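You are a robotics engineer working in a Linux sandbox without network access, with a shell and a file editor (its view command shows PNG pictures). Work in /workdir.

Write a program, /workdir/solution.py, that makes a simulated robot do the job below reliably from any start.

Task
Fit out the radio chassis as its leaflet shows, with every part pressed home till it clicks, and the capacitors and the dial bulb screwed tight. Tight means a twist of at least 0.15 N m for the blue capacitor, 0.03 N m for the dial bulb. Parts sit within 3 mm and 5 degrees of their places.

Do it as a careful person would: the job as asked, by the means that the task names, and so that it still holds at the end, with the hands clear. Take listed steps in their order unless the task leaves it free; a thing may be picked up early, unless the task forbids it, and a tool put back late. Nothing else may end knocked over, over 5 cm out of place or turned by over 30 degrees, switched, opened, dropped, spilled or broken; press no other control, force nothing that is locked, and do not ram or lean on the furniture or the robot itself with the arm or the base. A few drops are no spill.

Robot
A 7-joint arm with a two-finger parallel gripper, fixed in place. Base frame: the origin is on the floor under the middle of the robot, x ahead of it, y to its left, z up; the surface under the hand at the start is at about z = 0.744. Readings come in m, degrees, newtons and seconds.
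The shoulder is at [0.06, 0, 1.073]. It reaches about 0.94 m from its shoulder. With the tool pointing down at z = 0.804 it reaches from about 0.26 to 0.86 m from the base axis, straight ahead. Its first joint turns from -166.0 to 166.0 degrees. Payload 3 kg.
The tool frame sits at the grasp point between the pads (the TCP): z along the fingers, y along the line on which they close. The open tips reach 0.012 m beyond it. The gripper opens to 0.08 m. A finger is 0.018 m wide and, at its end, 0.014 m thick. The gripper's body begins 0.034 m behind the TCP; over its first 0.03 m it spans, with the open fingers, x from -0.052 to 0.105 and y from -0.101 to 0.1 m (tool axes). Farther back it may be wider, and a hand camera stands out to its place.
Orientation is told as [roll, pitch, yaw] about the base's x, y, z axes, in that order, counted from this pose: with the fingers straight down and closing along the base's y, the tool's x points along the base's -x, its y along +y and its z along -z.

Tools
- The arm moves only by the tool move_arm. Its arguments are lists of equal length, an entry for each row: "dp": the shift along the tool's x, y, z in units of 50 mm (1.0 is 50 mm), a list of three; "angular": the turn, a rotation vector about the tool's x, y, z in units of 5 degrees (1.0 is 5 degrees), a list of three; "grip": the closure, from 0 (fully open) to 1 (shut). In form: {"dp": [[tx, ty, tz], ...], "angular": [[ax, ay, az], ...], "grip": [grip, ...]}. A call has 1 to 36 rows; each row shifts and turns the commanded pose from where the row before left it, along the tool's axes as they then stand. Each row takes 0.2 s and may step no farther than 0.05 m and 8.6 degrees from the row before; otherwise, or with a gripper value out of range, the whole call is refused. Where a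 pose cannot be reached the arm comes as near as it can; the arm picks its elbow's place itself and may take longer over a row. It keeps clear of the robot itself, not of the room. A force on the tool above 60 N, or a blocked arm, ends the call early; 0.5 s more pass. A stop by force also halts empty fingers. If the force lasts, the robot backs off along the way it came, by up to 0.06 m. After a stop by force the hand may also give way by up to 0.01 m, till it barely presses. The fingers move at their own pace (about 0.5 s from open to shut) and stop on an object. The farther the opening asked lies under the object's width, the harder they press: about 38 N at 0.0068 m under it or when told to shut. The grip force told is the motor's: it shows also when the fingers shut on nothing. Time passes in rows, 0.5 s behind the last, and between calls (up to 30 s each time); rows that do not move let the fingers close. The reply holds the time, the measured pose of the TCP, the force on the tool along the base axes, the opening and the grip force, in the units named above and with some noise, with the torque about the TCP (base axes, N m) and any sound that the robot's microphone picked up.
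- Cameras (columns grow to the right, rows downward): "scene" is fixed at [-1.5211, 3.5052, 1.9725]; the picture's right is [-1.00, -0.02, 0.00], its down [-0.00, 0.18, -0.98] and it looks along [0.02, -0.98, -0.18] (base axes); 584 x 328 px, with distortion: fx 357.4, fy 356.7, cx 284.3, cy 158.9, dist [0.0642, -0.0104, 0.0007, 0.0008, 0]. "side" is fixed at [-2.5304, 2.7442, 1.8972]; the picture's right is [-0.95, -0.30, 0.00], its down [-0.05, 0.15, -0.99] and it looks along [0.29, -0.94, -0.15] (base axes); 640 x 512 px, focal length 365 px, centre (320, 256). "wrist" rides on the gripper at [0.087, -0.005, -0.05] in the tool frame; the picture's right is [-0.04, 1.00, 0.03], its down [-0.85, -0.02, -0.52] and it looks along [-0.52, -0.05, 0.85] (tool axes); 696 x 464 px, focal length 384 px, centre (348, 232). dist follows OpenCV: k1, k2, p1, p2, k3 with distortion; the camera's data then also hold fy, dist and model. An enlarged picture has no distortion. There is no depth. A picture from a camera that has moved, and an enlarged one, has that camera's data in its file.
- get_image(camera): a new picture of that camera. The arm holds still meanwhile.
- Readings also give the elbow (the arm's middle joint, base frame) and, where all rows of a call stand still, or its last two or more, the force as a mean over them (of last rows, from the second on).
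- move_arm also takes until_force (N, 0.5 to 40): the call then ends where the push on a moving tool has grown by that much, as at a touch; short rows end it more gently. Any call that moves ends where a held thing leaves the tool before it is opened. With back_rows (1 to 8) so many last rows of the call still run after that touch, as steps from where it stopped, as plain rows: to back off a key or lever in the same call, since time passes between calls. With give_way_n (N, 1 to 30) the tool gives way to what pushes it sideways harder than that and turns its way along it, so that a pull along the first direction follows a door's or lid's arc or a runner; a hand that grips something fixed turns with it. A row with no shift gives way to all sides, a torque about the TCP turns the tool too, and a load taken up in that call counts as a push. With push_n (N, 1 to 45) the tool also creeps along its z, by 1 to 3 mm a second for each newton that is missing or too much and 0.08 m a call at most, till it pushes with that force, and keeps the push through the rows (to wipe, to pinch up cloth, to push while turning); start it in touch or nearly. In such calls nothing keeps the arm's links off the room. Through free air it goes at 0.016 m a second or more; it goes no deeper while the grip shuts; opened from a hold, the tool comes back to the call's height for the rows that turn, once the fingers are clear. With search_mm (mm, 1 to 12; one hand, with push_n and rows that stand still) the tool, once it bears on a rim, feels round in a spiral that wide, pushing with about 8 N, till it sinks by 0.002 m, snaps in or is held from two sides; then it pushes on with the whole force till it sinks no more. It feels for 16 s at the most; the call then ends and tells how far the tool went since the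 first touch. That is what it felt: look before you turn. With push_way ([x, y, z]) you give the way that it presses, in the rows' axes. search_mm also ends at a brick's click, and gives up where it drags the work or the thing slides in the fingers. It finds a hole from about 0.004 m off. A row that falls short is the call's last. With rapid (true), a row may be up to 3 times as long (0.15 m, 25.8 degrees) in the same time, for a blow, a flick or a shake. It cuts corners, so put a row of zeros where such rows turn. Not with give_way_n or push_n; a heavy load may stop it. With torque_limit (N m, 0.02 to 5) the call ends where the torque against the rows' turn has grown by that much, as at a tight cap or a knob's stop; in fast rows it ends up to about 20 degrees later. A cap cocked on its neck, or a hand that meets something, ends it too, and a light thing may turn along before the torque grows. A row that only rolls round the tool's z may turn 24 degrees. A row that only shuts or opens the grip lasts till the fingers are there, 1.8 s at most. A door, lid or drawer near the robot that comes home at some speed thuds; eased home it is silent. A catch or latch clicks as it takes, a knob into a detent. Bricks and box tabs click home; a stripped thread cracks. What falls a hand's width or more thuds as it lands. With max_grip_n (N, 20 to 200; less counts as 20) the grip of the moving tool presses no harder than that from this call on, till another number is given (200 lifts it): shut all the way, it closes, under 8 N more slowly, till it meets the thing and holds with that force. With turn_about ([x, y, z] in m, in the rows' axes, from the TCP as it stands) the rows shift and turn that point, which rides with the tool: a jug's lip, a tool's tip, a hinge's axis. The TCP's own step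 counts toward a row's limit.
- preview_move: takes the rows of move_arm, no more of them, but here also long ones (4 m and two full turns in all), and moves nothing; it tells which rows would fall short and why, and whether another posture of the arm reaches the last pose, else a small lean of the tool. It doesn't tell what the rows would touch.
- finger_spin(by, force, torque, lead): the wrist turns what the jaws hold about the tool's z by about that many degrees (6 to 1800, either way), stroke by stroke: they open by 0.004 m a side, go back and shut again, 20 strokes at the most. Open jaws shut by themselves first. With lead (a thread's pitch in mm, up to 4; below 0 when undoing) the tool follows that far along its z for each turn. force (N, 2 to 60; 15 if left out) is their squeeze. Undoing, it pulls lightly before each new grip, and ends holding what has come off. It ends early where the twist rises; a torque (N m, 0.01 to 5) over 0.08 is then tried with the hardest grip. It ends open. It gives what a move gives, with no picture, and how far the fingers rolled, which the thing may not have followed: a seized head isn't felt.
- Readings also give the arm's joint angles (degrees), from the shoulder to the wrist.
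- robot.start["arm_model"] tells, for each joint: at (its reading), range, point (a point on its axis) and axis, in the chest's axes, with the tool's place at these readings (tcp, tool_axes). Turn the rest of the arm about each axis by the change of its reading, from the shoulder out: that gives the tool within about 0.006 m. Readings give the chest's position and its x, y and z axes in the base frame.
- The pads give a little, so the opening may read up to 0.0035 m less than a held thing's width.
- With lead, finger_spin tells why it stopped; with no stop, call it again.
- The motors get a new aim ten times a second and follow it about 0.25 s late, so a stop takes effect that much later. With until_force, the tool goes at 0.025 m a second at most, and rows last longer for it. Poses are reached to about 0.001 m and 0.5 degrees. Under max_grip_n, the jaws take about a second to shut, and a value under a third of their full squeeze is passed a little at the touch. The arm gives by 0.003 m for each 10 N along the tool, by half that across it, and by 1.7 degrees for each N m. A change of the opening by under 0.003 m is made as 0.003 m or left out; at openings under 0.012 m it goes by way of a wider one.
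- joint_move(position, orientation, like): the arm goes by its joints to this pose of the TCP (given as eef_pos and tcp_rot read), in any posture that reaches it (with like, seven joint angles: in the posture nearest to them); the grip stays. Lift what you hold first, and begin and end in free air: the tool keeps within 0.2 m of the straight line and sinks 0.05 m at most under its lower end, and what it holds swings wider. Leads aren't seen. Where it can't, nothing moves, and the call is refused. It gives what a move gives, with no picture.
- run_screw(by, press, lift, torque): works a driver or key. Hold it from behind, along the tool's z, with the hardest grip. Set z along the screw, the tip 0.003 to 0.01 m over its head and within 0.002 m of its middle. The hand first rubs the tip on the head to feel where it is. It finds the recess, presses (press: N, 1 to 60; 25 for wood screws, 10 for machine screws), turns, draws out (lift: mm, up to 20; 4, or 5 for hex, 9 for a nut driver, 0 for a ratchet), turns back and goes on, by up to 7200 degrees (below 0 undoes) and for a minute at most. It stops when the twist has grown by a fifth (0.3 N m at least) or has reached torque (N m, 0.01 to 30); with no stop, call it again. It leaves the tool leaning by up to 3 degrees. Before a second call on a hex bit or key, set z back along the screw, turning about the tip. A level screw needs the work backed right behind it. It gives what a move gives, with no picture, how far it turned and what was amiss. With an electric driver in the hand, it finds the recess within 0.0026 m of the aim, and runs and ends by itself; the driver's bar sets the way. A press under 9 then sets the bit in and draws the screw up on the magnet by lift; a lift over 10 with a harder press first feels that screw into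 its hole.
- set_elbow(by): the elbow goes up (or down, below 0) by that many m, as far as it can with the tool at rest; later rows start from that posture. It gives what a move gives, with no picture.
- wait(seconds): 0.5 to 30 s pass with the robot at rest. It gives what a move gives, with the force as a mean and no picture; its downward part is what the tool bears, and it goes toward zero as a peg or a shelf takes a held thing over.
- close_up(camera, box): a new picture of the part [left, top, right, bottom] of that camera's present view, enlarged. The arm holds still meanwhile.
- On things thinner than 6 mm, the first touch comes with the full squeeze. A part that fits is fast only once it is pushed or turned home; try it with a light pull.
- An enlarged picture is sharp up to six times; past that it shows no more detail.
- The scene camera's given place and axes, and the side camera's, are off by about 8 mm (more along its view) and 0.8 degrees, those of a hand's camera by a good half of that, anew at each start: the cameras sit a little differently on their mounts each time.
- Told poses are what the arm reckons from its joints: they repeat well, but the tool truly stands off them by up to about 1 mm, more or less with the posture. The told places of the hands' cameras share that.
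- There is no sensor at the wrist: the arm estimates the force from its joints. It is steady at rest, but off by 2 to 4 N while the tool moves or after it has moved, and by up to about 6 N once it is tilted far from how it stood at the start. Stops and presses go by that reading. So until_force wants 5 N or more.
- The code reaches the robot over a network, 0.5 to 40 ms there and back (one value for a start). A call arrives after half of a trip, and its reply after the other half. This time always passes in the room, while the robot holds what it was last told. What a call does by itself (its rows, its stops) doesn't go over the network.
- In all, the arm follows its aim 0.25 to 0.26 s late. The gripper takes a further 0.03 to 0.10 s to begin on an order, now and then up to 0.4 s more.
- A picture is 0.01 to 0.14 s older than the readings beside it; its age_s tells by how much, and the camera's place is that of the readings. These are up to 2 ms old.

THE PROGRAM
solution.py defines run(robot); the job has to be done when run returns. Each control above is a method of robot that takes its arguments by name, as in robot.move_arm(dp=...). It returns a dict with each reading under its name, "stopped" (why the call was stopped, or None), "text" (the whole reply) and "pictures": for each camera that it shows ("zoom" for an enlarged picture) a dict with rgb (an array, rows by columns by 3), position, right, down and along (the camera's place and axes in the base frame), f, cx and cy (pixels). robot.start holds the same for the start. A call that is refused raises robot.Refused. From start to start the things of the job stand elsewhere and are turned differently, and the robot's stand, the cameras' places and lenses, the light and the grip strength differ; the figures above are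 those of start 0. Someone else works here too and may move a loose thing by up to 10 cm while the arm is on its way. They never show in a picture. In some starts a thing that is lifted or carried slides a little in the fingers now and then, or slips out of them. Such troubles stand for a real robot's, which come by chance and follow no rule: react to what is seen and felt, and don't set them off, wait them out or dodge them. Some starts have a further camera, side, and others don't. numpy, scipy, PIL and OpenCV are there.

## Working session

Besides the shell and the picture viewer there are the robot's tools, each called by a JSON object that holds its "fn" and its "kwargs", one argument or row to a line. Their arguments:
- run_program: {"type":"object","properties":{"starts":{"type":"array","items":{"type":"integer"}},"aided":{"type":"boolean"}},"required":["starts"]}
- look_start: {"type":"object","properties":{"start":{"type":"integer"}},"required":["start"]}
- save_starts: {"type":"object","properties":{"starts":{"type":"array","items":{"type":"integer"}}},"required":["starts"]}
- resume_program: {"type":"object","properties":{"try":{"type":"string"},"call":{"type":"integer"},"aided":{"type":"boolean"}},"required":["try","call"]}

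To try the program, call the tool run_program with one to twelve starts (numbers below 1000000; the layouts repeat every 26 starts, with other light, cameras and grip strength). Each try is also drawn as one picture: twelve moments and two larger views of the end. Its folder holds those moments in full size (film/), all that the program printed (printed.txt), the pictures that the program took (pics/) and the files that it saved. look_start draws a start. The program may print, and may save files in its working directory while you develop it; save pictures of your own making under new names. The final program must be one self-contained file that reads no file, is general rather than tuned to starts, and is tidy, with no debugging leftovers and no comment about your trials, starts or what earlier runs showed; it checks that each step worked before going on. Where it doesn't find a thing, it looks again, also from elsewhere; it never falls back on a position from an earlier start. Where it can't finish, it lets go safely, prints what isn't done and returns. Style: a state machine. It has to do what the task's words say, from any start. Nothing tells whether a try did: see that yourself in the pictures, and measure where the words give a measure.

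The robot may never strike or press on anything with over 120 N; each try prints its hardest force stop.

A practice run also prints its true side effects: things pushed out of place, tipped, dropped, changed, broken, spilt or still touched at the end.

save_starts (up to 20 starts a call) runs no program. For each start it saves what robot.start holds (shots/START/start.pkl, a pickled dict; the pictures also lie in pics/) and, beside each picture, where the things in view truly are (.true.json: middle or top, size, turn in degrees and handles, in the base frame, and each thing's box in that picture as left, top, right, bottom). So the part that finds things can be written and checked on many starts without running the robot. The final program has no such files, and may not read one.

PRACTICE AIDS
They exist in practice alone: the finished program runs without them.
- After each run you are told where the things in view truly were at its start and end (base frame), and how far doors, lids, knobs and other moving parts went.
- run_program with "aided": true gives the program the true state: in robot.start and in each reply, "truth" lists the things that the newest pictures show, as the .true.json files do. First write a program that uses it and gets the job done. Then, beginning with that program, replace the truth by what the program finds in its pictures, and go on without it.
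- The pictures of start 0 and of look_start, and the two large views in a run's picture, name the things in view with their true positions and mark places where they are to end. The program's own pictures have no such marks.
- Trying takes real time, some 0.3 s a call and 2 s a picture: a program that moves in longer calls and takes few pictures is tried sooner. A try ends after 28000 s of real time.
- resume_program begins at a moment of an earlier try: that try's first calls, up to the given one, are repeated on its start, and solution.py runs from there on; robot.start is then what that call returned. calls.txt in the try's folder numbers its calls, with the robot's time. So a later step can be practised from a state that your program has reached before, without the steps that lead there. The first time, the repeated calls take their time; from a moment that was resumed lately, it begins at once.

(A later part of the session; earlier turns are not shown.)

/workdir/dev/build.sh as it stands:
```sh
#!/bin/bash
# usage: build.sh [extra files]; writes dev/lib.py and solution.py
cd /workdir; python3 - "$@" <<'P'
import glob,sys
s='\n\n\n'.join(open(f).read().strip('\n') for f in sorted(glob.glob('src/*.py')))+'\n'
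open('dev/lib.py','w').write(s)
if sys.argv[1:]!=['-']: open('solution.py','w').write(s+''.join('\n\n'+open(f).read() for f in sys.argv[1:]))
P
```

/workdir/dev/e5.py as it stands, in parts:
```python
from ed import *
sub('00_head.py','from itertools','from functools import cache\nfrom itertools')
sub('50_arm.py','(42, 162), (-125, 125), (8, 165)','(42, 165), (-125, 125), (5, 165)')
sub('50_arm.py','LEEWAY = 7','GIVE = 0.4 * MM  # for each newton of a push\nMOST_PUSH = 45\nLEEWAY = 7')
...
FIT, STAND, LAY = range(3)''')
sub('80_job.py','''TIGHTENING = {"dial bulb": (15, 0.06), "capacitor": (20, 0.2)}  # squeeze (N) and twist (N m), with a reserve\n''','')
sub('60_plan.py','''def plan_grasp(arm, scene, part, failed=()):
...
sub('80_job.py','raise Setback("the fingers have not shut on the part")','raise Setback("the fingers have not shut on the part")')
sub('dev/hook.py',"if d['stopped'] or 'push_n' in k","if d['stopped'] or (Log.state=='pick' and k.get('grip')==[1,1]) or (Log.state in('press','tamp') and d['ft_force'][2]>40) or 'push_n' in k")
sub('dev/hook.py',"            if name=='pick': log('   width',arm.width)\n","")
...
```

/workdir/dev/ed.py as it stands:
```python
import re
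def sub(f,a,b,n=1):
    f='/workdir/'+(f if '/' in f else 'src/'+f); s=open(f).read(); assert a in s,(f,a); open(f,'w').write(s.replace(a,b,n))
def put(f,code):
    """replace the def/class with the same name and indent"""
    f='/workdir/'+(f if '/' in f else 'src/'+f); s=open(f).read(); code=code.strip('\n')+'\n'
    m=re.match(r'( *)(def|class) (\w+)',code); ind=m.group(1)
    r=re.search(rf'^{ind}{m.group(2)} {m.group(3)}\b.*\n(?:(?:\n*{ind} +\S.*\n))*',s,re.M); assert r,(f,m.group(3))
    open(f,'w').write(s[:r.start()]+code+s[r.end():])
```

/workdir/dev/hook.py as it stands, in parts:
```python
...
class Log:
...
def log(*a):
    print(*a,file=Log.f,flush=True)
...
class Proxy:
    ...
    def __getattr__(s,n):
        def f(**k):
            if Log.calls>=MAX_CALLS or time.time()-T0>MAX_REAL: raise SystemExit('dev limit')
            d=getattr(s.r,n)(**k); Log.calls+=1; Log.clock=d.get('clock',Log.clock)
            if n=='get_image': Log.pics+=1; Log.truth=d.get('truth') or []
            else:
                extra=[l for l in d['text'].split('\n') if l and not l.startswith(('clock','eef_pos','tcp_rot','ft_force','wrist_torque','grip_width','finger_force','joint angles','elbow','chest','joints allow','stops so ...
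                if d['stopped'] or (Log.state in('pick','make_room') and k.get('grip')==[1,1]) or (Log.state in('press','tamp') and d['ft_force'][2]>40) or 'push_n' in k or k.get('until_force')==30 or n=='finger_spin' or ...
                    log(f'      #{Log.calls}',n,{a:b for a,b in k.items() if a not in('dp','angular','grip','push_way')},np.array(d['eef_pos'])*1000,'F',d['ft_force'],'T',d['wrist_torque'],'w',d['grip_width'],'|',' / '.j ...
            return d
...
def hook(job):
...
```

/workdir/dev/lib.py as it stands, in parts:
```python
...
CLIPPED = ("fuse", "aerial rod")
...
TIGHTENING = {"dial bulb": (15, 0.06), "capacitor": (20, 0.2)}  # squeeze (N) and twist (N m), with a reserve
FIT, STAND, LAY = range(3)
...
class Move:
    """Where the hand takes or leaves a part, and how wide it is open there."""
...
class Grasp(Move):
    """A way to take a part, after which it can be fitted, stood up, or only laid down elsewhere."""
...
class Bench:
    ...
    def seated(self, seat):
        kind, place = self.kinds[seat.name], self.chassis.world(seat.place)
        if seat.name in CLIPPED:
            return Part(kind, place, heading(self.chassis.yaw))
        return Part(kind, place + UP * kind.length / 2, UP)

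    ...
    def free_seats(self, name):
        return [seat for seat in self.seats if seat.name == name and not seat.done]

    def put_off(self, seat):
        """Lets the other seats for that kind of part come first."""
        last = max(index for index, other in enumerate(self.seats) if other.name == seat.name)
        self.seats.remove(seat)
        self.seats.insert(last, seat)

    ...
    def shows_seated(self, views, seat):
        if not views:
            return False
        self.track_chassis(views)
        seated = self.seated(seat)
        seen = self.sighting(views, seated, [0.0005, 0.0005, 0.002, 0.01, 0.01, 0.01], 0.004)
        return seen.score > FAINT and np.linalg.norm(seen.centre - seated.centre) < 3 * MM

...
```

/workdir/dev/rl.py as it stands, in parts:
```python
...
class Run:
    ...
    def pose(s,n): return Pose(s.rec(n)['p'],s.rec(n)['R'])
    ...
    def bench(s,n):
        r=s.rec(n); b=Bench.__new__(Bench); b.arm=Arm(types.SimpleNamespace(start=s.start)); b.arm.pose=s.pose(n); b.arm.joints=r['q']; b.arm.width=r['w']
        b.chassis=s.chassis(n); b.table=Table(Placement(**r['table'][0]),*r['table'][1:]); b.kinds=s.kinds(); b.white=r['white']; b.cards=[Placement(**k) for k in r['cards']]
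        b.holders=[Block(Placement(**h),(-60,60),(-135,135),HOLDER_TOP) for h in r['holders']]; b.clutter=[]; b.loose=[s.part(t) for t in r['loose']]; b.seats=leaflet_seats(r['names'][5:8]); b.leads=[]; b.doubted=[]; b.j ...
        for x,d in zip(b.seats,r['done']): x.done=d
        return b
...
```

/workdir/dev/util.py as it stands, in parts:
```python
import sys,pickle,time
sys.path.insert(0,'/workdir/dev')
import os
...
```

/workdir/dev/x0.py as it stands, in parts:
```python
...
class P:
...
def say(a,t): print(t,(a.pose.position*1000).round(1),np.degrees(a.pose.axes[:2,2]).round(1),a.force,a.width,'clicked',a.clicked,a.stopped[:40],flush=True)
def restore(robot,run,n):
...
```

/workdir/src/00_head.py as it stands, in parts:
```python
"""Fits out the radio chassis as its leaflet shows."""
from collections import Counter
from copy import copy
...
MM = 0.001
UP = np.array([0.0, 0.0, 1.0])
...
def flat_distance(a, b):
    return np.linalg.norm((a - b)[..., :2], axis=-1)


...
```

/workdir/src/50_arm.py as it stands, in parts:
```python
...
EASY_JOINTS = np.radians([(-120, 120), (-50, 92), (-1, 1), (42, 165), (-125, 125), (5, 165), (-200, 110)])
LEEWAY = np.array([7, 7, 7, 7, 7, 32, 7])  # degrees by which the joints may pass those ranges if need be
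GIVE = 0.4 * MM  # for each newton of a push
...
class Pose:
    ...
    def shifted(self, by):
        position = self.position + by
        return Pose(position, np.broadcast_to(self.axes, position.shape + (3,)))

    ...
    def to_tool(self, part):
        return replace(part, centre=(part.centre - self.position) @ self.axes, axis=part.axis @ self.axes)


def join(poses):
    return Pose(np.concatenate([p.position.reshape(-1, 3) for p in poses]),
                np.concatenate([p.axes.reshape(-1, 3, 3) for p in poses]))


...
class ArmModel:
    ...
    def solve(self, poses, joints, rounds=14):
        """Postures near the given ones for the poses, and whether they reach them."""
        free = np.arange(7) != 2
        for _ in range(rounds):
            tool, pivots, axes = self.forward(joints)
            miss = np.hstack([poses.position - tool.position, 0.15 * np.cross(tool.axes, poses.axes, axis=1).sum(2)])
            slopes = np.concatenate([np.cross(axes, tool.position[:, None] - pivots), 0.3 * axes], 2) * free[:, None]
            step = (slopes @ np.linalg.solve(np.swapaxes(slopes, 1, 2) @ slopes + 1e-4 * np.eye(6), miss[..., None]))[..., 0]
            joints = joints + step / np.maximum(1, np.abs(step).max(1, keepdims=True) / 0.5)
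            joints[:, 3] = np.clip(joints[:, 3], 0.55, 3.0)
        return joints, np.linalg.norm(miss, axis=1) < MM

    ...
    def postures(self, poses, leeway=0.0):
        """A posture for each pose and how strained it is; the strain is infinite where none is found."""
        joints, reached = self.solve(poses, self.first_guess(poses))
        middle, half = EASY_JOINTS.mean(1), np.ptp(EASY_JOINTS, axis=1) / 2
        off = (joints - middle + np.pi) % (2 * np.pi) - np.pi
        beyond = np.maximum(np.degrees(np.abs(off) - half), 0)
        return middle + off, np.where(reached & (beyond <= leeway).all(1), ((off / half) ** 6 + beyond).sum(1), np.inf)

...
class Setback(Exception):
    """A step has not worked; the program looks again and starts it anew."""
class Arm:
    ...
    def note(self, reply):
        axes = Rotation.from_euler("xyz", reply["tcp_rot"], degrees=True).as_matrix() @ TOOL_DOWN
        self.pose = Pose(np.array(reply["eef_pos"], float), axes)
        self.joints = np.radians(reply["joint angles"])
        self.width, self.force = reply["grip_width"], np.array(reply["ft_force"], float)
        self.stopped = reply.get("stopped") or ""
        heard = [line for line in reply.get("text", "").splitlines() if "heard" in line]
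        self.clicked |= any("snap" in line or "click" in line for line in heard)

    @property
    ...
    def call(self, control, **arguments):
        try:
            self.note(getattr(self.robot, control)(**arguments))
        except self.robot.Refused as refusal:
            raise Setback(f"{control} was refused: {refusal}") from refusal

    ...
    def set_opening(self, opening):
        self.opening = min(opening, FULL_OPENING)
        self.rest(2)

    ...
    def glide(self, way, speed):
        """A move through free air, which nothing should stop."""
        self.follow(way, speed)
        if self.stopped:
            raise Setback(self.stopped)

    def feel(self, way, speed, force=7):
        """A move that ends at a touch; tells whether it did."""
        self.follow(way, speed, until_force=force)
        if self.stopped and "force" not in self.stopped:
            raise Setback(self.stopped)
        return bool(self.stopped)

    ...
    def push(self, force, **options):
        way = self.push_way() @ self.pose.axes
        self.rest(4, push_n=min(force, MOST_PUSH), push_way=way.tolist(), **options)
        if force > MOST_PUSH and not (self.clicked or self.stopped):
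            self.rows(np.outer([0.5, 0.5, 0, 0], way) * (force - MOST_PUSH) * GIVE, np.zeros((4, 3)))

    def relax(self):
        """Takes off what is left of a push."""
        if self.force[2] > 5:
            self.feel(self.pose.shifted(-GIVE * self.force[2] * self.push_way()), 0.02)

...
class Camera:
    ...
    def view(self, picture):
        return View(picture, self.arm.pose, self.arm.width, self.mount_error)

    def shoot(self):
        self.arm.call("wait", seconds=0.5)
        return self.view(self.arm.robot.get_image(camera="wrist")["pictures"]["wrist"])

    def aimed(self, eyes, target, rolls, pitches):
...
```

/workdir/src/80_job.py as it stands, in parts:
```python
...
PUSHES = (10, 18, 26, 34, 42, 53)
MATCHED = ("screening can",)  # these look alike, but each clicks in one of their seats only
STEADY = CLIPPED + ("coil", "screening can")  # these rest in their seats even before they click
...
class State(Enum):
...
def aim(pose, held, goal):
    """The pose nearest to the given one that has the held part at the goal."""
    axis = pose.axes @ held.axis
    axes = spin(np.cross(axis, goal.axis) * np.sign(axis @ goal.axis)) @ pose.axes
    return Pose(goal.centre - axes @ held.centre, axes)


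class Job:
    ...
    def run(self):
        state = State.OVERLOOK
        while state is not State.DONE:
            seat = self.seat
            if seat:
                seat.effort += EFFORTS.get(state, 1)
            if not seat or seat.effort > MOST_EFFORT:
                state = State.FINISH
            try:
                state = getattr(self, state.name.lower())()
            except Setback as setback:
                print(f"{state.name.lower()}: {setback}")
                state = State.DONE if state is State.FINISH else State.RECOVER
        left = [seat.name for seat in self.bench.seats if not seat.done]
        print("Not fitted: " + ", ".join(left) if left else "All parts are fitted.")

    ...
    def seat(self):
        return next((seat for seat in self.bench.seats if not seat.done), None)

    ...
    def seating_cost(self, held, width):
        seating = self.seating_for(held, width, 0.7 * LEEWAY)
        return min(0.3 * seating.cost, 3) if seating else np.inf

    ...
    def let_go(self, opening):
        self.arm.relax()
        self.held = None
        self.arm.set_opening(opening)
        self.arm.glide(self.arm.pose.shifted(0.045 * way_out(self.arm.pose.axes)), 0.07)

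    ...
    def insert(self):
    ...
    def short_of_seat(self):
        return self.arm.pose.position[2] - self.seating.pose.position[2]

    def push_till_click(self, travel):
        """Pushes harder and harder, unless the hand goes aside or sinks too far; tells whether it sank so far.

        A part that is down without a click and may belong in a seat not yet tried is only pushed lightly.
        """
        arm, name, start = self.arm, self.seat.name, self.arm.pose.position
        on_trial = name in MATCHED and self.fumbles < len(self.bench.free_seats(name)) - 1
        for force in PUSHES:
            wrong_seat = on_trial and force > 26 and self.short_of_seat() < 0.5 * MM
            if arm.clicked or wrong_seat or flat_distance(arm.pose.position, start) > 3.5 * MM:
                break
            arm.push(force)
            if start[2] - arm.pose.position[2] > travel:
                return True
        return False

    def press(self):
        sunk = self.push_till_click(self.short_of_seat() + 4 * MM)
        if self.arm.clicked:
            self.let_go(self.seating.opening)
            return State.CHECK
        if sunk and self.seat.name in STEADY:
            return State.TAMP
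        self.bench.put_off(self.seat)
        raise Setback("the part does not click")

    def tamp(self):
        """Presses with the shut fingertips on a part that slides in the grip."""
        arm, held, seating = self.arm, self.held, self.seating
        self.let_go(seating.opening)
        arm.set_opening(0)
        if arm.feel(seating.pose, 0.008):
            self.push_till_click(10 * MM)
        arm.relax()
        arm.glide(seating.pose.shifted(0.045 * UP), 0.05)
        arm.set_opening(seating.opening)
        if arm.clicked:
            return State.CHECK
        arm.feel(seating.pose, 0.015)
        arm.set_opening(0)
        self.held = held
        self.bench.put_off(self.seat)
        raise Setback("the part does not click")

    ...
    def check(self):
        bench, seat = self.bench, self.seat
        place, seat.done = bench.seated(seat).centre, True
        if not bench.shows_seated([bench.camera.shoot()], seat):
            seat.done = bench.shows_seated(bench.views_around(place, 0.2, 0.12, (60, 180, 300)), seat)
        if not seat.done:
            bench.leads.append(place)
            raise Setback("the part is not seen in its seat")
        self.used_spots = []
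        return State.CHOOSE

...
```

{"fn": "run_program", "kwargs": {
  "starts": [70],
  "aided": true
}}

```text
start 70: the program ran to its end; ended at 53 s after 31 calls; force stops 0; side effects: none; picture: runs/036_start70/film.png
truly, at the start (base frame, m): radio chassis middle [0.479, -0.117, 0.78], turned 161.0 degrees; red valve middle [0.473, 0.069, 0.746], turned 156.0 degrees; grey valve middle [0.794, 0.167, 0.746], turned -19.0 degrees; gold valve middle [0.521, 0.155, 0.746], turned -177.0 degrees; small glass valve middle [0.605, 0.186, 0.74], turned 125.0 degrees; small glass valve middle [0.783, -0.071, 0.74], turned 18.0 degrees; small glass valve middle [0.798, -0.202, 0.74], turned 102.0 degrees; screening can middle [0.408, -0.393, 0.746], turned -166.0 degrees; screening can middle [0.736, -0.156, 0.746], turned 2.0 degrees; copper coil middle [0.715, -0.228, 0.746], turned 4.0 degrees; copper coil middle [0.729, -0.084, 0.746], turned -108.0 degrees; blue capacitor middle [0.736, -0.309, 0.744], turned -107.0 degrees; dial bulb middle [0.683, -0.308, 0.737], turned 57.0 degrees; white fuse middle [0.702, -0.44, 0.758], turned 83.0 degrees; black aerial rod middle [0.754, -0.446, 0.758], turned 83.0 degrees
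truly, at the end (base frame, m): radio chassis middle [0.479, -0.117, 0.78], turned 161.0 degrees; red valve middle [0.473, 0.069, 0.746], turned 156.0 degrees; grey valve middle [0.794, 0.167, 0.746], turned -19.0 degrees; gold valve middle [0.521, 0.155, 0.746], turned -177.0 degrees; screening can middle [0.331, -0.395, 0.746], turned -90.0 degrees; copper coil middle [0.729, -0.084, 0.746], turned -108.0 degrees; valve holder middle [0.669, 0.092, 0.738], turned -93.0 degrees; iron type frame middle [0.615, 0.512, 0.74], turned -119.0 degrees
0.45 0 miss 0.2 [-11.9 -17.   11.3 136.9   3.7  59.9  -3. ] 
0.42 35 miss 0.6 [  8.6 -18.5  26.4 147.9  10.8  49.1  -8.1] 
0.33 35 miss 1.5 [  8.6  -5.2  29.1 168.5   9.6  16.1  -6.8] 
0.31 35 miss 0.7 [ 10.5  -7.5  28.6 171.7  12.9  15.4  -8.8] 
0.29 35 miss 0.6 [ -7.4 -13.7  54.4 173.3  38.5  18.9 -25.5] 
0.27 35 miss 0.3 [-19.4 -28.   75.8 173.6  65.2  30.1 -41.9] 
0.25 35 miss 19.4 [-19.7 -28.9  76.4 173.6  66.   30.9 -42.4] 
0.42 35 miss 218.6 [-19.6 -29.2  76.1 173.6  65.7  31.3 -42.3] 
0.28 35 miss 79.8 [-19.6 -29.1  76.1 173.6  65.7  31.2 -42.3] 
0.28 35 miss 0.5 [-22.7 -27.6  77.9 172.   64.1  30.2 -42.2] 
0.42 125 miss 1.3 [ -14.4  -24.8   49.4  146.9   23.4   52.3 -107.5] 
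0.33 125 miss 0.6 [  4.1  -5.   33.8 168.5  10.8  15.6 -97.9] 
0.31 125 miss 2.1 [   6.6   -7.8   33.   171.5   15.5   15.5 -100.2] 
0.29 125 miss 1.1 [  -7.8  -13.9   55.2  173.4   39.8   18.9 -117. ] 
0.27 125 miss 0.3 [ -19.2  -27.7   75.6  173.7   64.5   29.7 -131.5] 
0.25 125 miss 19.4 [ -19.7  -28.5   76.4  173.7   65.6   30.5 -132.2] 
0.42 125 miss 206.5 [ -18.1  -30.    72.9  172.8   61.7   32.6 -129.9] 
0.28 125 miss 70.3 [ -18.1  -29.9   72.9  172.9   61.8   32.6 -129.9] 
0.28 125 miss 0.9 [ -22.   -25.7   76.7  172.1   61.8   28.4 -130.3] 
0.42 215 miss 0.5 [ -16.3  -25.5   50.9  146.8   24.8   52.9 -199.1] 
0.33 215 miss 0.9 [   3.2   -4.9   34.8  168.3   11.7   15.9 -188.3] 
0.31 215 miss 0.3 [   6.2   -8.    34.   171.8   16.4   15.4 -190.9] 
0.29 215 miss 0.9 [  -7.6  -14.2   55.4  173.5   39.1   18.6 -205.8] 
0.27 215 miss 14.5 [  -9.9  -15.8   59.3  173.9   43.9   19.6 -208.8] 
0.25 215 miss 34.1 [  -9.6  -16.    59.2  173.9   44.    19.7 -208.7] 
0.42 215 miss 2.0 [ -12.4  -23.    47.   146.7   21.4   51.7 -196.6] 
0.28 215 miss 1.3 [  72.2  -44.3  -49.6  173.6  -45.2   48.5 -149.3] 
0.28 215 miss 1.1 [  84.9  -19.1  -66.6  173.5  -51.7   22.4 -146. ] 
0.42 215 miss 0.6 [  94.1  -30.6  -58.2  146.2  -31.6   55.5 -155.9]
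```

```bash
cd /workdir/dev && export OMP_NUM_THREADS=1 && cat > /tmp/e.py <<'E'
import sys; sys.path.insert(0,'/workdir/dev')
from ed import *
sub('50_arm.py','[7, 7, 7, 7, 7, 32, 7]','[7, 7, 7, 19, 7, 25, 7]')
sub('50_arm.py','0.55, 3.0)','0.58, 3.2)')
sub('50_arm.py','''        beyond = np.maximum(np.degrees(np.abs(off) - half), 0)
''','''        beyond = np.degrees(np.abs(off) - half)
        beyond[:, 6] += 4 * np.maximum(beyond[:, 3], 0)  # a tightly folded arm swings aside, which rolls the last joint
        beyond = np.maximum(beyond, 0)
''')
sub('80_job.py','min(0.3 * seating.cost, 3)','min(0.3 * seating.cost, 4.5)')
E
python3 /tmp/e.py && ./build.sh - && python3 t50.py; grep -h -B6 -A3 "pop" ../runs/033_start19/log.txt ../runs/034_start57/log.txt | sed -E 's/T \[[^]]*\]//; s/mean force: \[[^]]*\]//' | cut -c1-170; grep -l pop ../runs/*/log.txt; cat ../runs/*/log.txt | grep -o "heard: [^/]*" | sort | uniq -c
```

```text
(0.38, 165) ['4:capacitor NONE r0.26(lee ok)']
(0.38, 180) [(1, 20, 15, [148.0, -0.0, -11.0], [150.0, -0.0, -5.0]), '4:capacitor NONE r0.25(lee ok)']
(0.38, 195) ['4:capacitor NONE r0.26(lee ok)']
(0.68, 0) ['4:capacitor NONE r0.81']
13.772633075714111
   chassis True moved [ 0.  -0.  -0.1] -0.02 err [ 0.2 -0.2]
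   held aerial rod s0.67 tilt 90 (true 9) err [-0.7 -0.5 -0. ] | prior  [-0.8 -0.4  0.3] slid 0.3
   chassis True moved [-0.   0.1 -0.1] -0.0 err [ 0.2 -0.2]
      #275 move_arm {'until_force': 7} [691.  263.2 844.9] F [-0.6, 1.6, 5.8]  w 0.0084 | heard: snap
   short 0.5 aside [-0.   0.8]
[435s #275 p69 cpu39] PRESS aerial rod
      #277 move_arm {} [691.5 262.4 844.9] F [0.7, 0.5, 1.8]  w 0.0223 |  / heard: pop
[438s #278 p69 cpu39] CHECK aerial rod
   chassis True moved [ 0.  -0.1  0.1] 0.04 err [ 0.2 -0.3]
   sight check aerial rod s0.71 tilt 90 (true 9) err [ 0.4 -0.2  1.3] off [-0.   0.   0.8]
--
      #948 move_arm {'push_n': 26} [421.4 140.2 840.8] F [-4.1, 0.0, 29.0]  w 0.0313 | 
   !! SETBACK the part does not click [0.421 0.14  0.841] [   4.    8.    9.  147.   34.   45. -149.]
[1524s #948 p183 cpu62] RECOVER screening can
      #949 move_arm {'until_force': 7} [420.5 141.7 840.2] F [-0.7, 2.8, -1.8]  w 0.0313 | heard: snap / stopped in row 2: UF
      #951 move_arm {'until_force': 15} [420.3 140.6 840.1] F [-1.6, -3.2, 0.8]  w 0.0313 | stopped in row 3: UF
[1527s #951 p183 cpu62] INSERT screening can
      #952 move_arm {} [420.7 139.8 947.3] F [1.1, -2.3, -4.6]  w 0.031 | heard: pop
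   held screening can s0.71 tilt 0 (true 0) err [-0.7 -0.1  2.3] | prior  [-0.4 -0.5  2. ] slid 0.1
   chassis True moved [-0.8 -1.6 -0.3] -0.2 err [-0.6 -0.1]
   held screening can s0.78 tilt 0 (true 1) err [-1.1 -0.4  2.3] | prior  [-1.1 -0.4  2.4] slid 0.2
../runs/032_start8/log.txt
../runs/033_start19/log.txt
../runs/034_start57/log.txt
      3 heard: pop
    262 heard: snap
     32 heard: snap 
      2 heard: thud 
      1 heard: thud, thud
```

```bash
cd /workdir/dev && grep -h -B9 -A14 "pop" ../runs/032_start8/log.txt | sed -E 's/T \[[^]]*\]//; s/mean force: \[[^]]*\]//' | cut -c1-170; cd ../runs;  for d in 029* 032* 033* 034* 035*; do echo "== $d"; awk '/ (INSERT|PRESS|TAMP|CHECK) aerial/{f=1} /^\[/{ if($0!~/ (CHECK|INSERT|PRESS|TAMP) aerial/) f=0} f&&(/move_arm|sight|short/){print}' $d/log.txt | head -12 | sed -E 's/T \[[^]]*\]//; s/mean force: \[[^]]*\]//; s/xyz.*//; s/move_arm //; s/sight check aerial rod//;s/^ *//' | cut -c1-130; done | head -90
```

```text
      #260 move_arm {} [ 733.5 -251.1  766.6] F [1.3, -3.0, 0.3]  w 0.0078 | 
[421s #261 p65 cpu33] INSERT aerial rod
   held aerial rod s0.64 tilt 90 (true 39) err [0.6 0.2 0.5] | prior  [0.2 0.1 0.2] slid 0.2
   chassis True moved [-0.   0.2  0. ] -0.04 err [-0.  -0.7]
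   held aerial rod s0.64 tilt 90 (true 39) err [ 0.9 -0.2  0.3] | prior  [ 0.8 -0.4  0.6] slid 0.3
   chassis True moved [-0.2  0.   0.1] -0.04 err [-0.2 -0.7]
      #271 move_arm {'until_force': 7} [645.3  86.8 834.8] F [0.5, -0.9, 0.6]  w 0.0078 | heard: snap / stopped in row 11: UF
   short 0.7 aside [-0.1 -0.3]
[433s #271 p67 cpu33] PRESS aerial rod
      #272 move_arm {} [645.3  86.9 834.8] F [1.0, -2.7, 0.1]  w 0.0216 |  / heard: pop
[436s #273 p67 cpu33] CHECK aerial rod
   chassis True moved [-0.1 -0.1 -0.1] 0.02 err [-0.4 -0.8]
   sight check aerial rod s0.80 tilt 90 (true 42) err [-0.3 -0.  -0. ] off [-0.3  0.   0.8]
[436s #275 p68 cpu35] INSPECT capacitor
   saw capacitor s0.76 tilt 91 (true 90) err [-0.2  0.1 -1.2]
   grasp capacitor use2 c7.9 skew0 lean0 roll-0 at [ 2. -0.  3.] w26.0 open40 xyz [ 0.46  -0.316  0.747]
[447s #281 p70 cpu36] PICK capacitor
   sight pick capacitor s0.69 tilt 90 (true 90) err [-0.1  0.3 -0.9] off [0.1 0.2 0.2]
      #288 move_arm {} [ 460.3 -317.6  749.9] F [-0.6, -1.6, 0.5]  w 0.0243 | 
[457s #289 p71 cpu36] SET_DOWN capacitor
      #293 move_arm {'until_force': 7} [ 394.6 -338.6  749.6] F [0.7, -1.8, 0.9]  w 0.0246 | stopped in row 13: UF
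[467s #295 p71 cpu36] INSPECT capacitor
   saw capacitor s0.72 tilt 90 (true 90) err [-1.  -0.2 -1.2]
   grasp capacitor use1 c2.7 skew-0 lean45 roll-0 at [ 9. -0. 17.] w26.0 open40 xyz [ 0.392 -0.336  0.747]
== 029_start0
#237 {'until_force': 7} [675.7  88.9 846.3] F [-3.0, 1.5, 7.4]  w 0.0083 | heard: snap
short 0.6 aside [-0.2  0.2]
s0.72 tilt 90 (true 9) err [0.9 0.1 1.8] off [-0.2  0.1  1.1]
== 029_start1
#296 {'until_force': 7} [677.1 165.2 847.2] F [-1.2, -1.1, -0.5]  w 0.008 | heard: snap / stopped in row 11: UF
short 1.0 aside [0.  0.5]
s0.71 tilt 90 (true 10) err [ 0.8 -0.2  1.2] off [-0.1  0.1  1.3]
== 029_start5
== 029_start9
#253 {'until_force': 7} [662.9 169.3 846. ] F [-0.1, -0.5, 0.9]  w 0.0082 | stopped in row 11: UF
short 0.4 aside [ 0.2 -0.2]
#254 {'push_n': 10} [662.9 169.4 845.9] F [-1.6, -0.2, 9.7]  w 0.0082 | 
#255 {'push_n': 18} [662.9 169.3 845.7] F [-5.0, -2.9, 19.1]  w 0.0082 |  / heard: snap
#256 {'until_force': 7} [662.8 169.2 845.7] F [0.5, -0.2, 1.2]  w 0.0082 | stopped in row 2: UF
s0.59 tilt 90 (true 8) err [-0.4 -0.1 -0.3] off [-0.  0. -0.]
== 032_start13
#265 {'until_force': 7} [482.4 102.6 844.5] F [-0.6, 1.8, 1.3]  w 0.0078 | heard: snap / stopped in row 10: UF
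short 0.5 aside [0.6 0.1]
s0.56 tilt 90 (true 8) err [ 0.6  0.  -0.3] off [-0.1  0.2 -0. ]
== 032_start3
#256 {'until_force': 7} [489.9 588.  837.4] F [-2.0, 0.3, 2.3]  w 0.0085 | stopped in row 11: UF
short 1.3 aside [ 0.1 -0.1]
#257 {'push_n': 10} [489.8 588.  837.4] F [-2.2, -0.8, 9.7]  w 0.0085 | 
#258 {'push_n': 18} [489.4 588.2 837.4] F [-3.9, -0.5, 17.7]  w 0.0085 |  / heard: snap
#259 {'until_force': 7} [489.4 588.2 837.4] F [-1.8, 0.5, 2.1]  w 0.0085 | stopped in row 2: UF
s0.59 tilt 90 (true 8) err [1.  0.1 0.1] off [-0.2 -0.2  0. ]
== 032_start5
#251 {'until_force': 7} [304.2 258.7 844. ] F [-0.5, -1.7, 1.3]  w 0.0083 | stopped in row 11: UF
short 0.9 aside [-0.1  0.3]
#252 {'push_n': 10} [304.4 258.4 843.9] F [-1.8, -4.2, 6.1]  w 0.0083 |  / heard: snap
s0.67 tilt 90 (true 9) err [ 0.2 -0.7  0.6] off [ 0.  -0.1  1. ]
== 032_start8
#271 {'until_force': 7} [645.3  86.8 834.8] F [0.5, -0.9, 0.6]  w 0.0078 | heard: snap / stopped in row 11: UF
short 0.7 aside [-0.1 -0.3]
#272 {} [645.3  86.9 834.8] F [1.0, -2.7, 0.1]  w 0.0216 |  / heard: pop
s0.80 tilt 90 (true 42) err [-0.3 -0.  -0. ] off [-0.3  0.   0.8]
== 033_start19
#275 {'until_force': 7} [691.  263.2 844.9] F [-0.6, 1.6, 5.8]  w 0.0084 | heard: snap
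short 0.5 aside [-0.   0.8]
#277 {} [691.5 262.4 844.9] F [0.7, 0.5, 1.8]  w 0.0223 |  / heard: pop
s0.71 tilt 90 (true 9) err [ 0.4 -0.2  1.3] off [-0.   0.   0.8]
== 033_start2
#217 {'until_force': 7} [397.3 662.2 840.3] F [-1.3, -0.5, 1.8]  w 0.0082 | heard: snap / stopped in row 11: UF
short 0.3 aside [-0.6  0.1]
s0.71 tilt 90 (true 6) err [-0.5 -0.6 -0.8] off [-0.2 -0.1  0.7]
== 033_start3
short -0.6 aside [-0.5  0.4]
#266 {'push_n': 10} [490.3 587.6 838.3] F [-0.6, -2.7, 10.3]  w 0.0082 | 
#267 {'push_n': 18} [489.5 588.  838.3] F [-2.0, -2.3, 17.9]  w 0.0082 |  / heard: snap
#268 {'until_force': 7} [489.5 588.  838.3] F [0.4, -0.1, 0.6]  w 0.0082 | stopped in row 2: UF
s0.60 tilt 90 (true 9) err [0.9 0.2 0.5] off [-0.2 -0.2  0.1]
== 033_start5
#244 {'until_force': 7} [305.2 258.5 844.3] F [-0.3, -1.0, 0.9]  w 0.0083 | stopped in row 11: UF
short 1.1 aside [0.1 0.4]
#245 {'push_n': 10} [305.3 258.5 844.2] F [1.0, -0.2, 5.3]  w 0.0083 | 
#246 {'push_n': 18} [305.2 258.6 844.2] F [-1.8, -3.5, 14.9]  w 0.0083 | 
#247 {'push_n': 26} [305.2 258.6 844.1] F [-4.5, -7.5, 26.7]  w 0.0083 |  / heard: snap
#248 {'until_force': 7} [305.3 258.3 844.2] F [-2.1, -0.3, 2.9]  w 0.0083 | stopped in row 2: UF
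s0.65 tilt 90 (true 9) err [ 0.4 -0.9  0.4] off [-0.  -0.1  1. ]
== 034_start56
#252 {'until_force': 7} [ 384.6 -452.8  841.6] F [-1.5, 0.0, 2.1]  w 0.0085 | stopped in row 10: UF
short 0.7 aside [-0.5 -0.5]
#253 {'push_n': 10} [ 384.6 -452.8  841.5] F [-2.0, 1.8, 11.2]  w 0.0085 | 
#254 {'push_n': 18} [ 384.5 -452.8  841.5] F [-2.0, 2.5, 18.7]  w 0.0085 | 
#255 {'push_n': 26} [ 384.6 -452.7  841.4] F [-4.2, 5.5, 27.9]  w 0.0085 |  / heard: snap
#256 {'until_force': 7} [ 385.  -452.3  841.5] F [-0.7, 0.1, 0.2]  w 0.0085 | stopped in row 2: UF
s0.52 tilt 90 (true 6) err [-0.4  0.4  0.7] off [0.  0.1 1.2]
== 034_start57
#242 {'until_force': 7} [304.5 258.1 843. ] F [-2.6, 0.3, -0.3]  w 0.0087 | heard: snap / stopped in row 10: UF
short 0.9 aside [-0.3  0.2]
s0.63 tilt 90 (true 9) err [-0.3  0.2 -0.5] off [-0.   0.1  0.2]
== 034_start58
short 0.8 aside [ 0.1 -0.1]
#232 {'push_n': 10} [666.7 163.7 847.5] F [1.0, -1.6, 8.9]  w 0.0083 | 
#233 {'push_n': 18} [666.4 164.3 847.5] F [-4.9, -1.0, 19.8]  w 0.0083 |  / heard: snap
#234 {'until_force': 7} [666.3 164.6 847.4] F [0.0, 1.3, 3.0]  w 0.0083 | stopped in row 2: UF
s0.63 tilt 90 (true 8) err [-0.5 -0.2  0.6] off [-0.1  0.   0.9]
== 034_start62
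#204 {'until_force': 7} [651.  189.6 836.6] F [1.0, 0.1, -1.2]  w 0.0081 | stopped in row 10: UF
short 1.1 aside [-0.3  0.8]
#205 {'push_n': 10} [651.  189.4 836.4] F [-4.5, -2.7, 10.3]  w 0.0081 |  / heard: snap
#206 {'until_force': 7} [650.7 189.2 836.4] F [1.2, 0.3, -1.5]  w 0.0081 | stopped in row 2: UF
s0.63 tilt 90 (true 63) err [0.2 0.9 1.1] off [-0.1  0.   1.1]
== 034_start63
#248 {'until_force': 7} [632.3 309.6 843.5] F [-0.8, -1.3, 1.3]  w 0.0088 | stopped in row 11: UF
short 2.5 aside [0.3 0.6]
#249 {'push_n': 10} [632.3 309.2 843.1] F [-4.8, -0.5, 10.3]  w 0.0088 |  / heard: snap
s0.64 tilt 90 (true 45) err [-1.   0.4  0.1] off [ 0.2 -0.   0.6]
== 034_start64
```

```bash
cd /workdir/dev && export OMP_NUM_THREADS=1 && cat > /tmp/e.py <<'E'
import sys; sys.path.insert(0,'/workdir/dev')
from ed import *
sub('00_head.py','from collections import','import re\nfrom collections import')
sub('50_arm.py','''        heard = [line for line in reply.get("text", "").splitlines() if "heard" in line]
        self.clicked |= any("snap" in line or "click" in line for line in heard)
''','''        self.listen(reply)

    def listen(self, reply):
        """A part snaps as it comes home, and pops if it springs loose again."""
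        for sound in re.findall("snap|click|pop", " ".join(re.findall("heard.*", reply.get("text", "")))):
            self.clicked = sound != "pop"
''')
sub('50_arm.py','''        return self.view(self.arm.robot.get_image(camera="wrist")["pictures"]["wrist"])
''','''        reply = self.arm.robot.get_image(camera="wrist")
        self.arm.listen(reply)
        return self.view(reply["pictures"]["wrist"])
''')
put('80_job.py','''
    def push_till_click(self, travel):
        """Pushes harder and harder, unless the hand goes aside or sinks too far; tells whether it sank so far.

        A part that is down without a click and may belong in a seat not yet tried is only pushed lightly.
        """
        arm, name, start, sunk = self.arm, self.seat.name, self.arm.pose.position, False
        on_trial = name in MATCHED and self.fumbles < len(self.bench.free_seats(name)) - 1
        for force in PUSHES:
            wrong_seat = on_trial and force > 26 and self.short_of_seat() < 0.5 * MM
            if arm.clicked or sunk or wrong_seat or flat_distance(arm.pose.position, start) > 3.5 * MM:
                break
            arm.push(force)
            sunk = start[2] - arm.pose.position[2] > travel
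        arm.relax()
        return sunk
''')
put('80_job.py','''
    def press(self):
        sunk = self.push_till_click(self.short_of_seat() + 4 * MM)
        if not (self.arm.clicked or self.seat.name in (STEADY if sunk else CLIPPED)):
            self.bench.put_off(self.seat)
            raise Setback("the part does not click")
        self.let_go(self.seating.opening)
        return State.CHECK if self.arm.clicked else State.TAMP
''')
put('80_job.py','''
    def tamp(self):
        """Presses with the shut fingertips on a part that slid in the grip or sprang loose, or else takes it back."""
        arm, seating = self.arm, self.seating
        arm.set_opening(0)
        if arm.feel(seating.pose, 0.008):
            self.push_till_click(10 * MM)
        arm.glide(seating.pose.shifted(0.045 * UP), 0.05)
        arm.set_opening(seating.opening)
        if arm.clicked:
            return State.CHECK
        arm.feel(seating.pose, 0.015)
        arm.set_opening(0)
        self.held = seating.pose.to_tool(self.bench.seated(self.seat))
        self.bench.put_off(self.seat)
        raise Setback("the part does not click")
''')
sub('80_job.py','''        place, seat.done = bench.seated(seat).centre, True
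        if not bench.shows_seated([bench.camera.shoot()], seat):
''','''        view, place = bench.camera.shoot(), bench.seated(seat).centre
        if seat.name not in TIGHTENING and not self.arm.clicked:
            return State.TAMP
        seat.done = True
        if not bench.shows_seated([view], seat):
''')
sub('dev/hook.py',"if n=='get_image': Log.pics+=1; Log.truth=d.get('truth') or []","if n=='get_image':\n                Log.pics+=1; Log.truth=d.get('truth') or []\n                if 'heard' in d['text']: log('      get_image',re.findall('heard.*',d['text']))")
E
python3 /tmp/e.py && cat > x1.py <<'E'
def run(robot):
    job=restore(P(robot,'033_start19'),'033_start19',69); arm=job.arm; b=job.bench; job.grasp=Grasp(arm.pose,0,0,FIT,0.01)
    job.seating=Move(aim(arm.pose,job.held,b.seated(job.seat)),arm.width+.014,0); arm.clicked=True
    s=State.PRESS
    for i in range(5):
        try: s=getattr(job,s.name.lower())()
        except Setback as e: print(e); s=State.RECOVER
        say(arm,s)
        if s is State.CHOOSE: break
    arm.call('wait',seconds=5); say(arm,'end')
E
./build.sh dev/hook.py dev/x0.py dev/x1.py; sed -n '274,278p' ../runs/033_start19/calls.txt | cut -c1-150
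```

```text
274 432.0 s move_arm
275 434.7 s move_arm
276 435.4 s move_arm
277 436.7 s move_arm
278 438.2 s move_arm
```

{"fn": "resume_program", "kwargs": {
  "try": "033_start19",
  "call": 275,
  "aided": true
}}

```text
start 19: the program ran to its end; ended at 453 s after 11 calls; force stops 0; side effects: none; picture: runs/037_start19/film.png
truly, at the start (base frame, m): radio chassis middle [0.647, 0.164, 0.79], turned -91.0 degrees; red valve middle [0.505, 0.351, 0.783], turned 10.0 degrees; gold valve middle [0.474, 0.399, 0.756], turned -103.0 degrees; grey valve middle [0.715, 0.539, 0.756], turned 154.0 degrees; small glass valve middle [0.545, 0.381, 0.777], turned 12.0 degrees; small glass valve middle [0.447, 0.214, 0.751], turned 38.0 degrees; small glass valve middle [0.487, 0.225, 0.751], turned -56.0 degrees; screening can middle [0.395, -0.006, 0.756], turned 46.0 degrees; screening can middle [0.466, 0.109, 0.756], turned -27.0 degrees; copper coil middle [0.602, 0.518, 0.756], turned -28.0 degrees; copper coil middle [0.368, 0.37, 0.756], turned 180.0 degrees; blue capacitor middle [0.791, 0.218, 0.754], turned -121.0 degrees; blue capacitor middle [0.658, -0.242, 0.754], turned -145.0 degrees; white fuse middle [0.763, -0.115, 0.768], turned 87.0 degrees; black aerial rod middle [0.814, -0.117, 0.769], turned 87.0 degrees; letter l block middle [0.443, 0.627, 0.752], turned -67.0 degrees
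truly, at the end (base frame, m): radio chassis middle [0.623, 0.165, 0.79], turned -93.0 degrees; red valve middle [0.505, 0.351, 0.783], turned 10.0 degrees; gold valve middle [0.474, 0.399, 0.756], turned -103.0 degrees; grey valve middle [0.715, 0.539, 0.756], turned 154.0 degrees; small glass valve middle [0.545, 0.381, 0.777], turned 12.0 degrees; small glass valve middle [0.447, 0.214, 0.751], turned 38.0 degrees; small glass valve middle [0.487, 0.225, 0.751], turned -56.0 degrees; screening can middle [0.395, -0.006, 0.756], turned 46.0 degrees; screening can middle [0.466, 0.109, 0.756], turned -27.0 degrees; copper coil middle [0.602, 0.518, 0.756], turned -28.0 degrees; copper coil middle [0.368, 0.37, 0.756], turned 180.0 degrees; blue capacitor middle [0.791, 0.218, 0.754], turned -121.0 degrees; blue capacitor middle [0.658, -0.242, 0.754], turned -145.0 degrees; dial bulb middle [0.626, 0.218, 0.804], turned -160.0 degrees; white fuse middle [0.63, 0.279, 0.801], turned 87.0 degrees; black aerial rod middle [0.691, 0.263, 0.839], turned 86.0 degrees
State.TAMP [691.3 262.1 889.6] [ 0.1 -0.8] [0.2 0.9 0.1] 0.0223 clicked False 
State.CHECK [691.1 261.7 889.5] [-0.2 -0.3] [-0.3  0.4 -0.7] 0.022 clicked True 
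State.CHOOSE [691.1 261.7 889.5] [-0.2 -0.3] [-0.3  0.4 -0.6] 0.022 clicked True 
end [691.1 261.7 889.5] [-0.2 -0.3] [-0.3  0.4 -0.6] 0.022 clicked True
```

```bash
cd /workdir/runs; sed -E 's/T \[[^]]*\]//; s/mean force: \[[^]]*\]//' 037*/log.txt | cut -c1-170
```

```text
[0s #0 p0 cpu1] PRESS aerial rod
      #2 move_arm {} [691.5 262.2 844.9] F [0.8, 0.3, 1.3]  w 0.0223 |  / heard: pop
[438s #3 p0 cpu1] TAMP aerial rod
      #5 move_arm {'until_force': 7} [691.3 262.  856.4] F [-0.2, 1.1, 3.5]  w 0.0 | heard: snap / stopped in row 23: UF
[447s #7 p0 cpu1] CHECK aerial rod
   chassis True moved [ 0.   0.1 -0.1] 0.02 err [ 0.2 -0.2]
   sight check aerial rod s0.68 tilt 90 (true 9) err [ 0.3 -0.1  1.2] off [-0.   0.1  0.8]
```

```bash
cd /workdir/dev && export OMP_NUM_THREADS=1 && cat > /tmp/e.py <<'E'
import sys; sys.path.insert(0,'/workdir/dev')
from ed import *
sub('80_job.py','''            except Setback as setback:
''','''            except (Setback, ValueError, IndexError, cv2.error) as setback:  # the latter where pictures show too little
''')
E
python3 /tmp/e.py && ./build.sh dev/hook.py; df -h /workdir | tail -1; du -sh ../runs
```

```text
/dev/vda        252G  7.2G   75G   9% /
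4.0G	../runs
```

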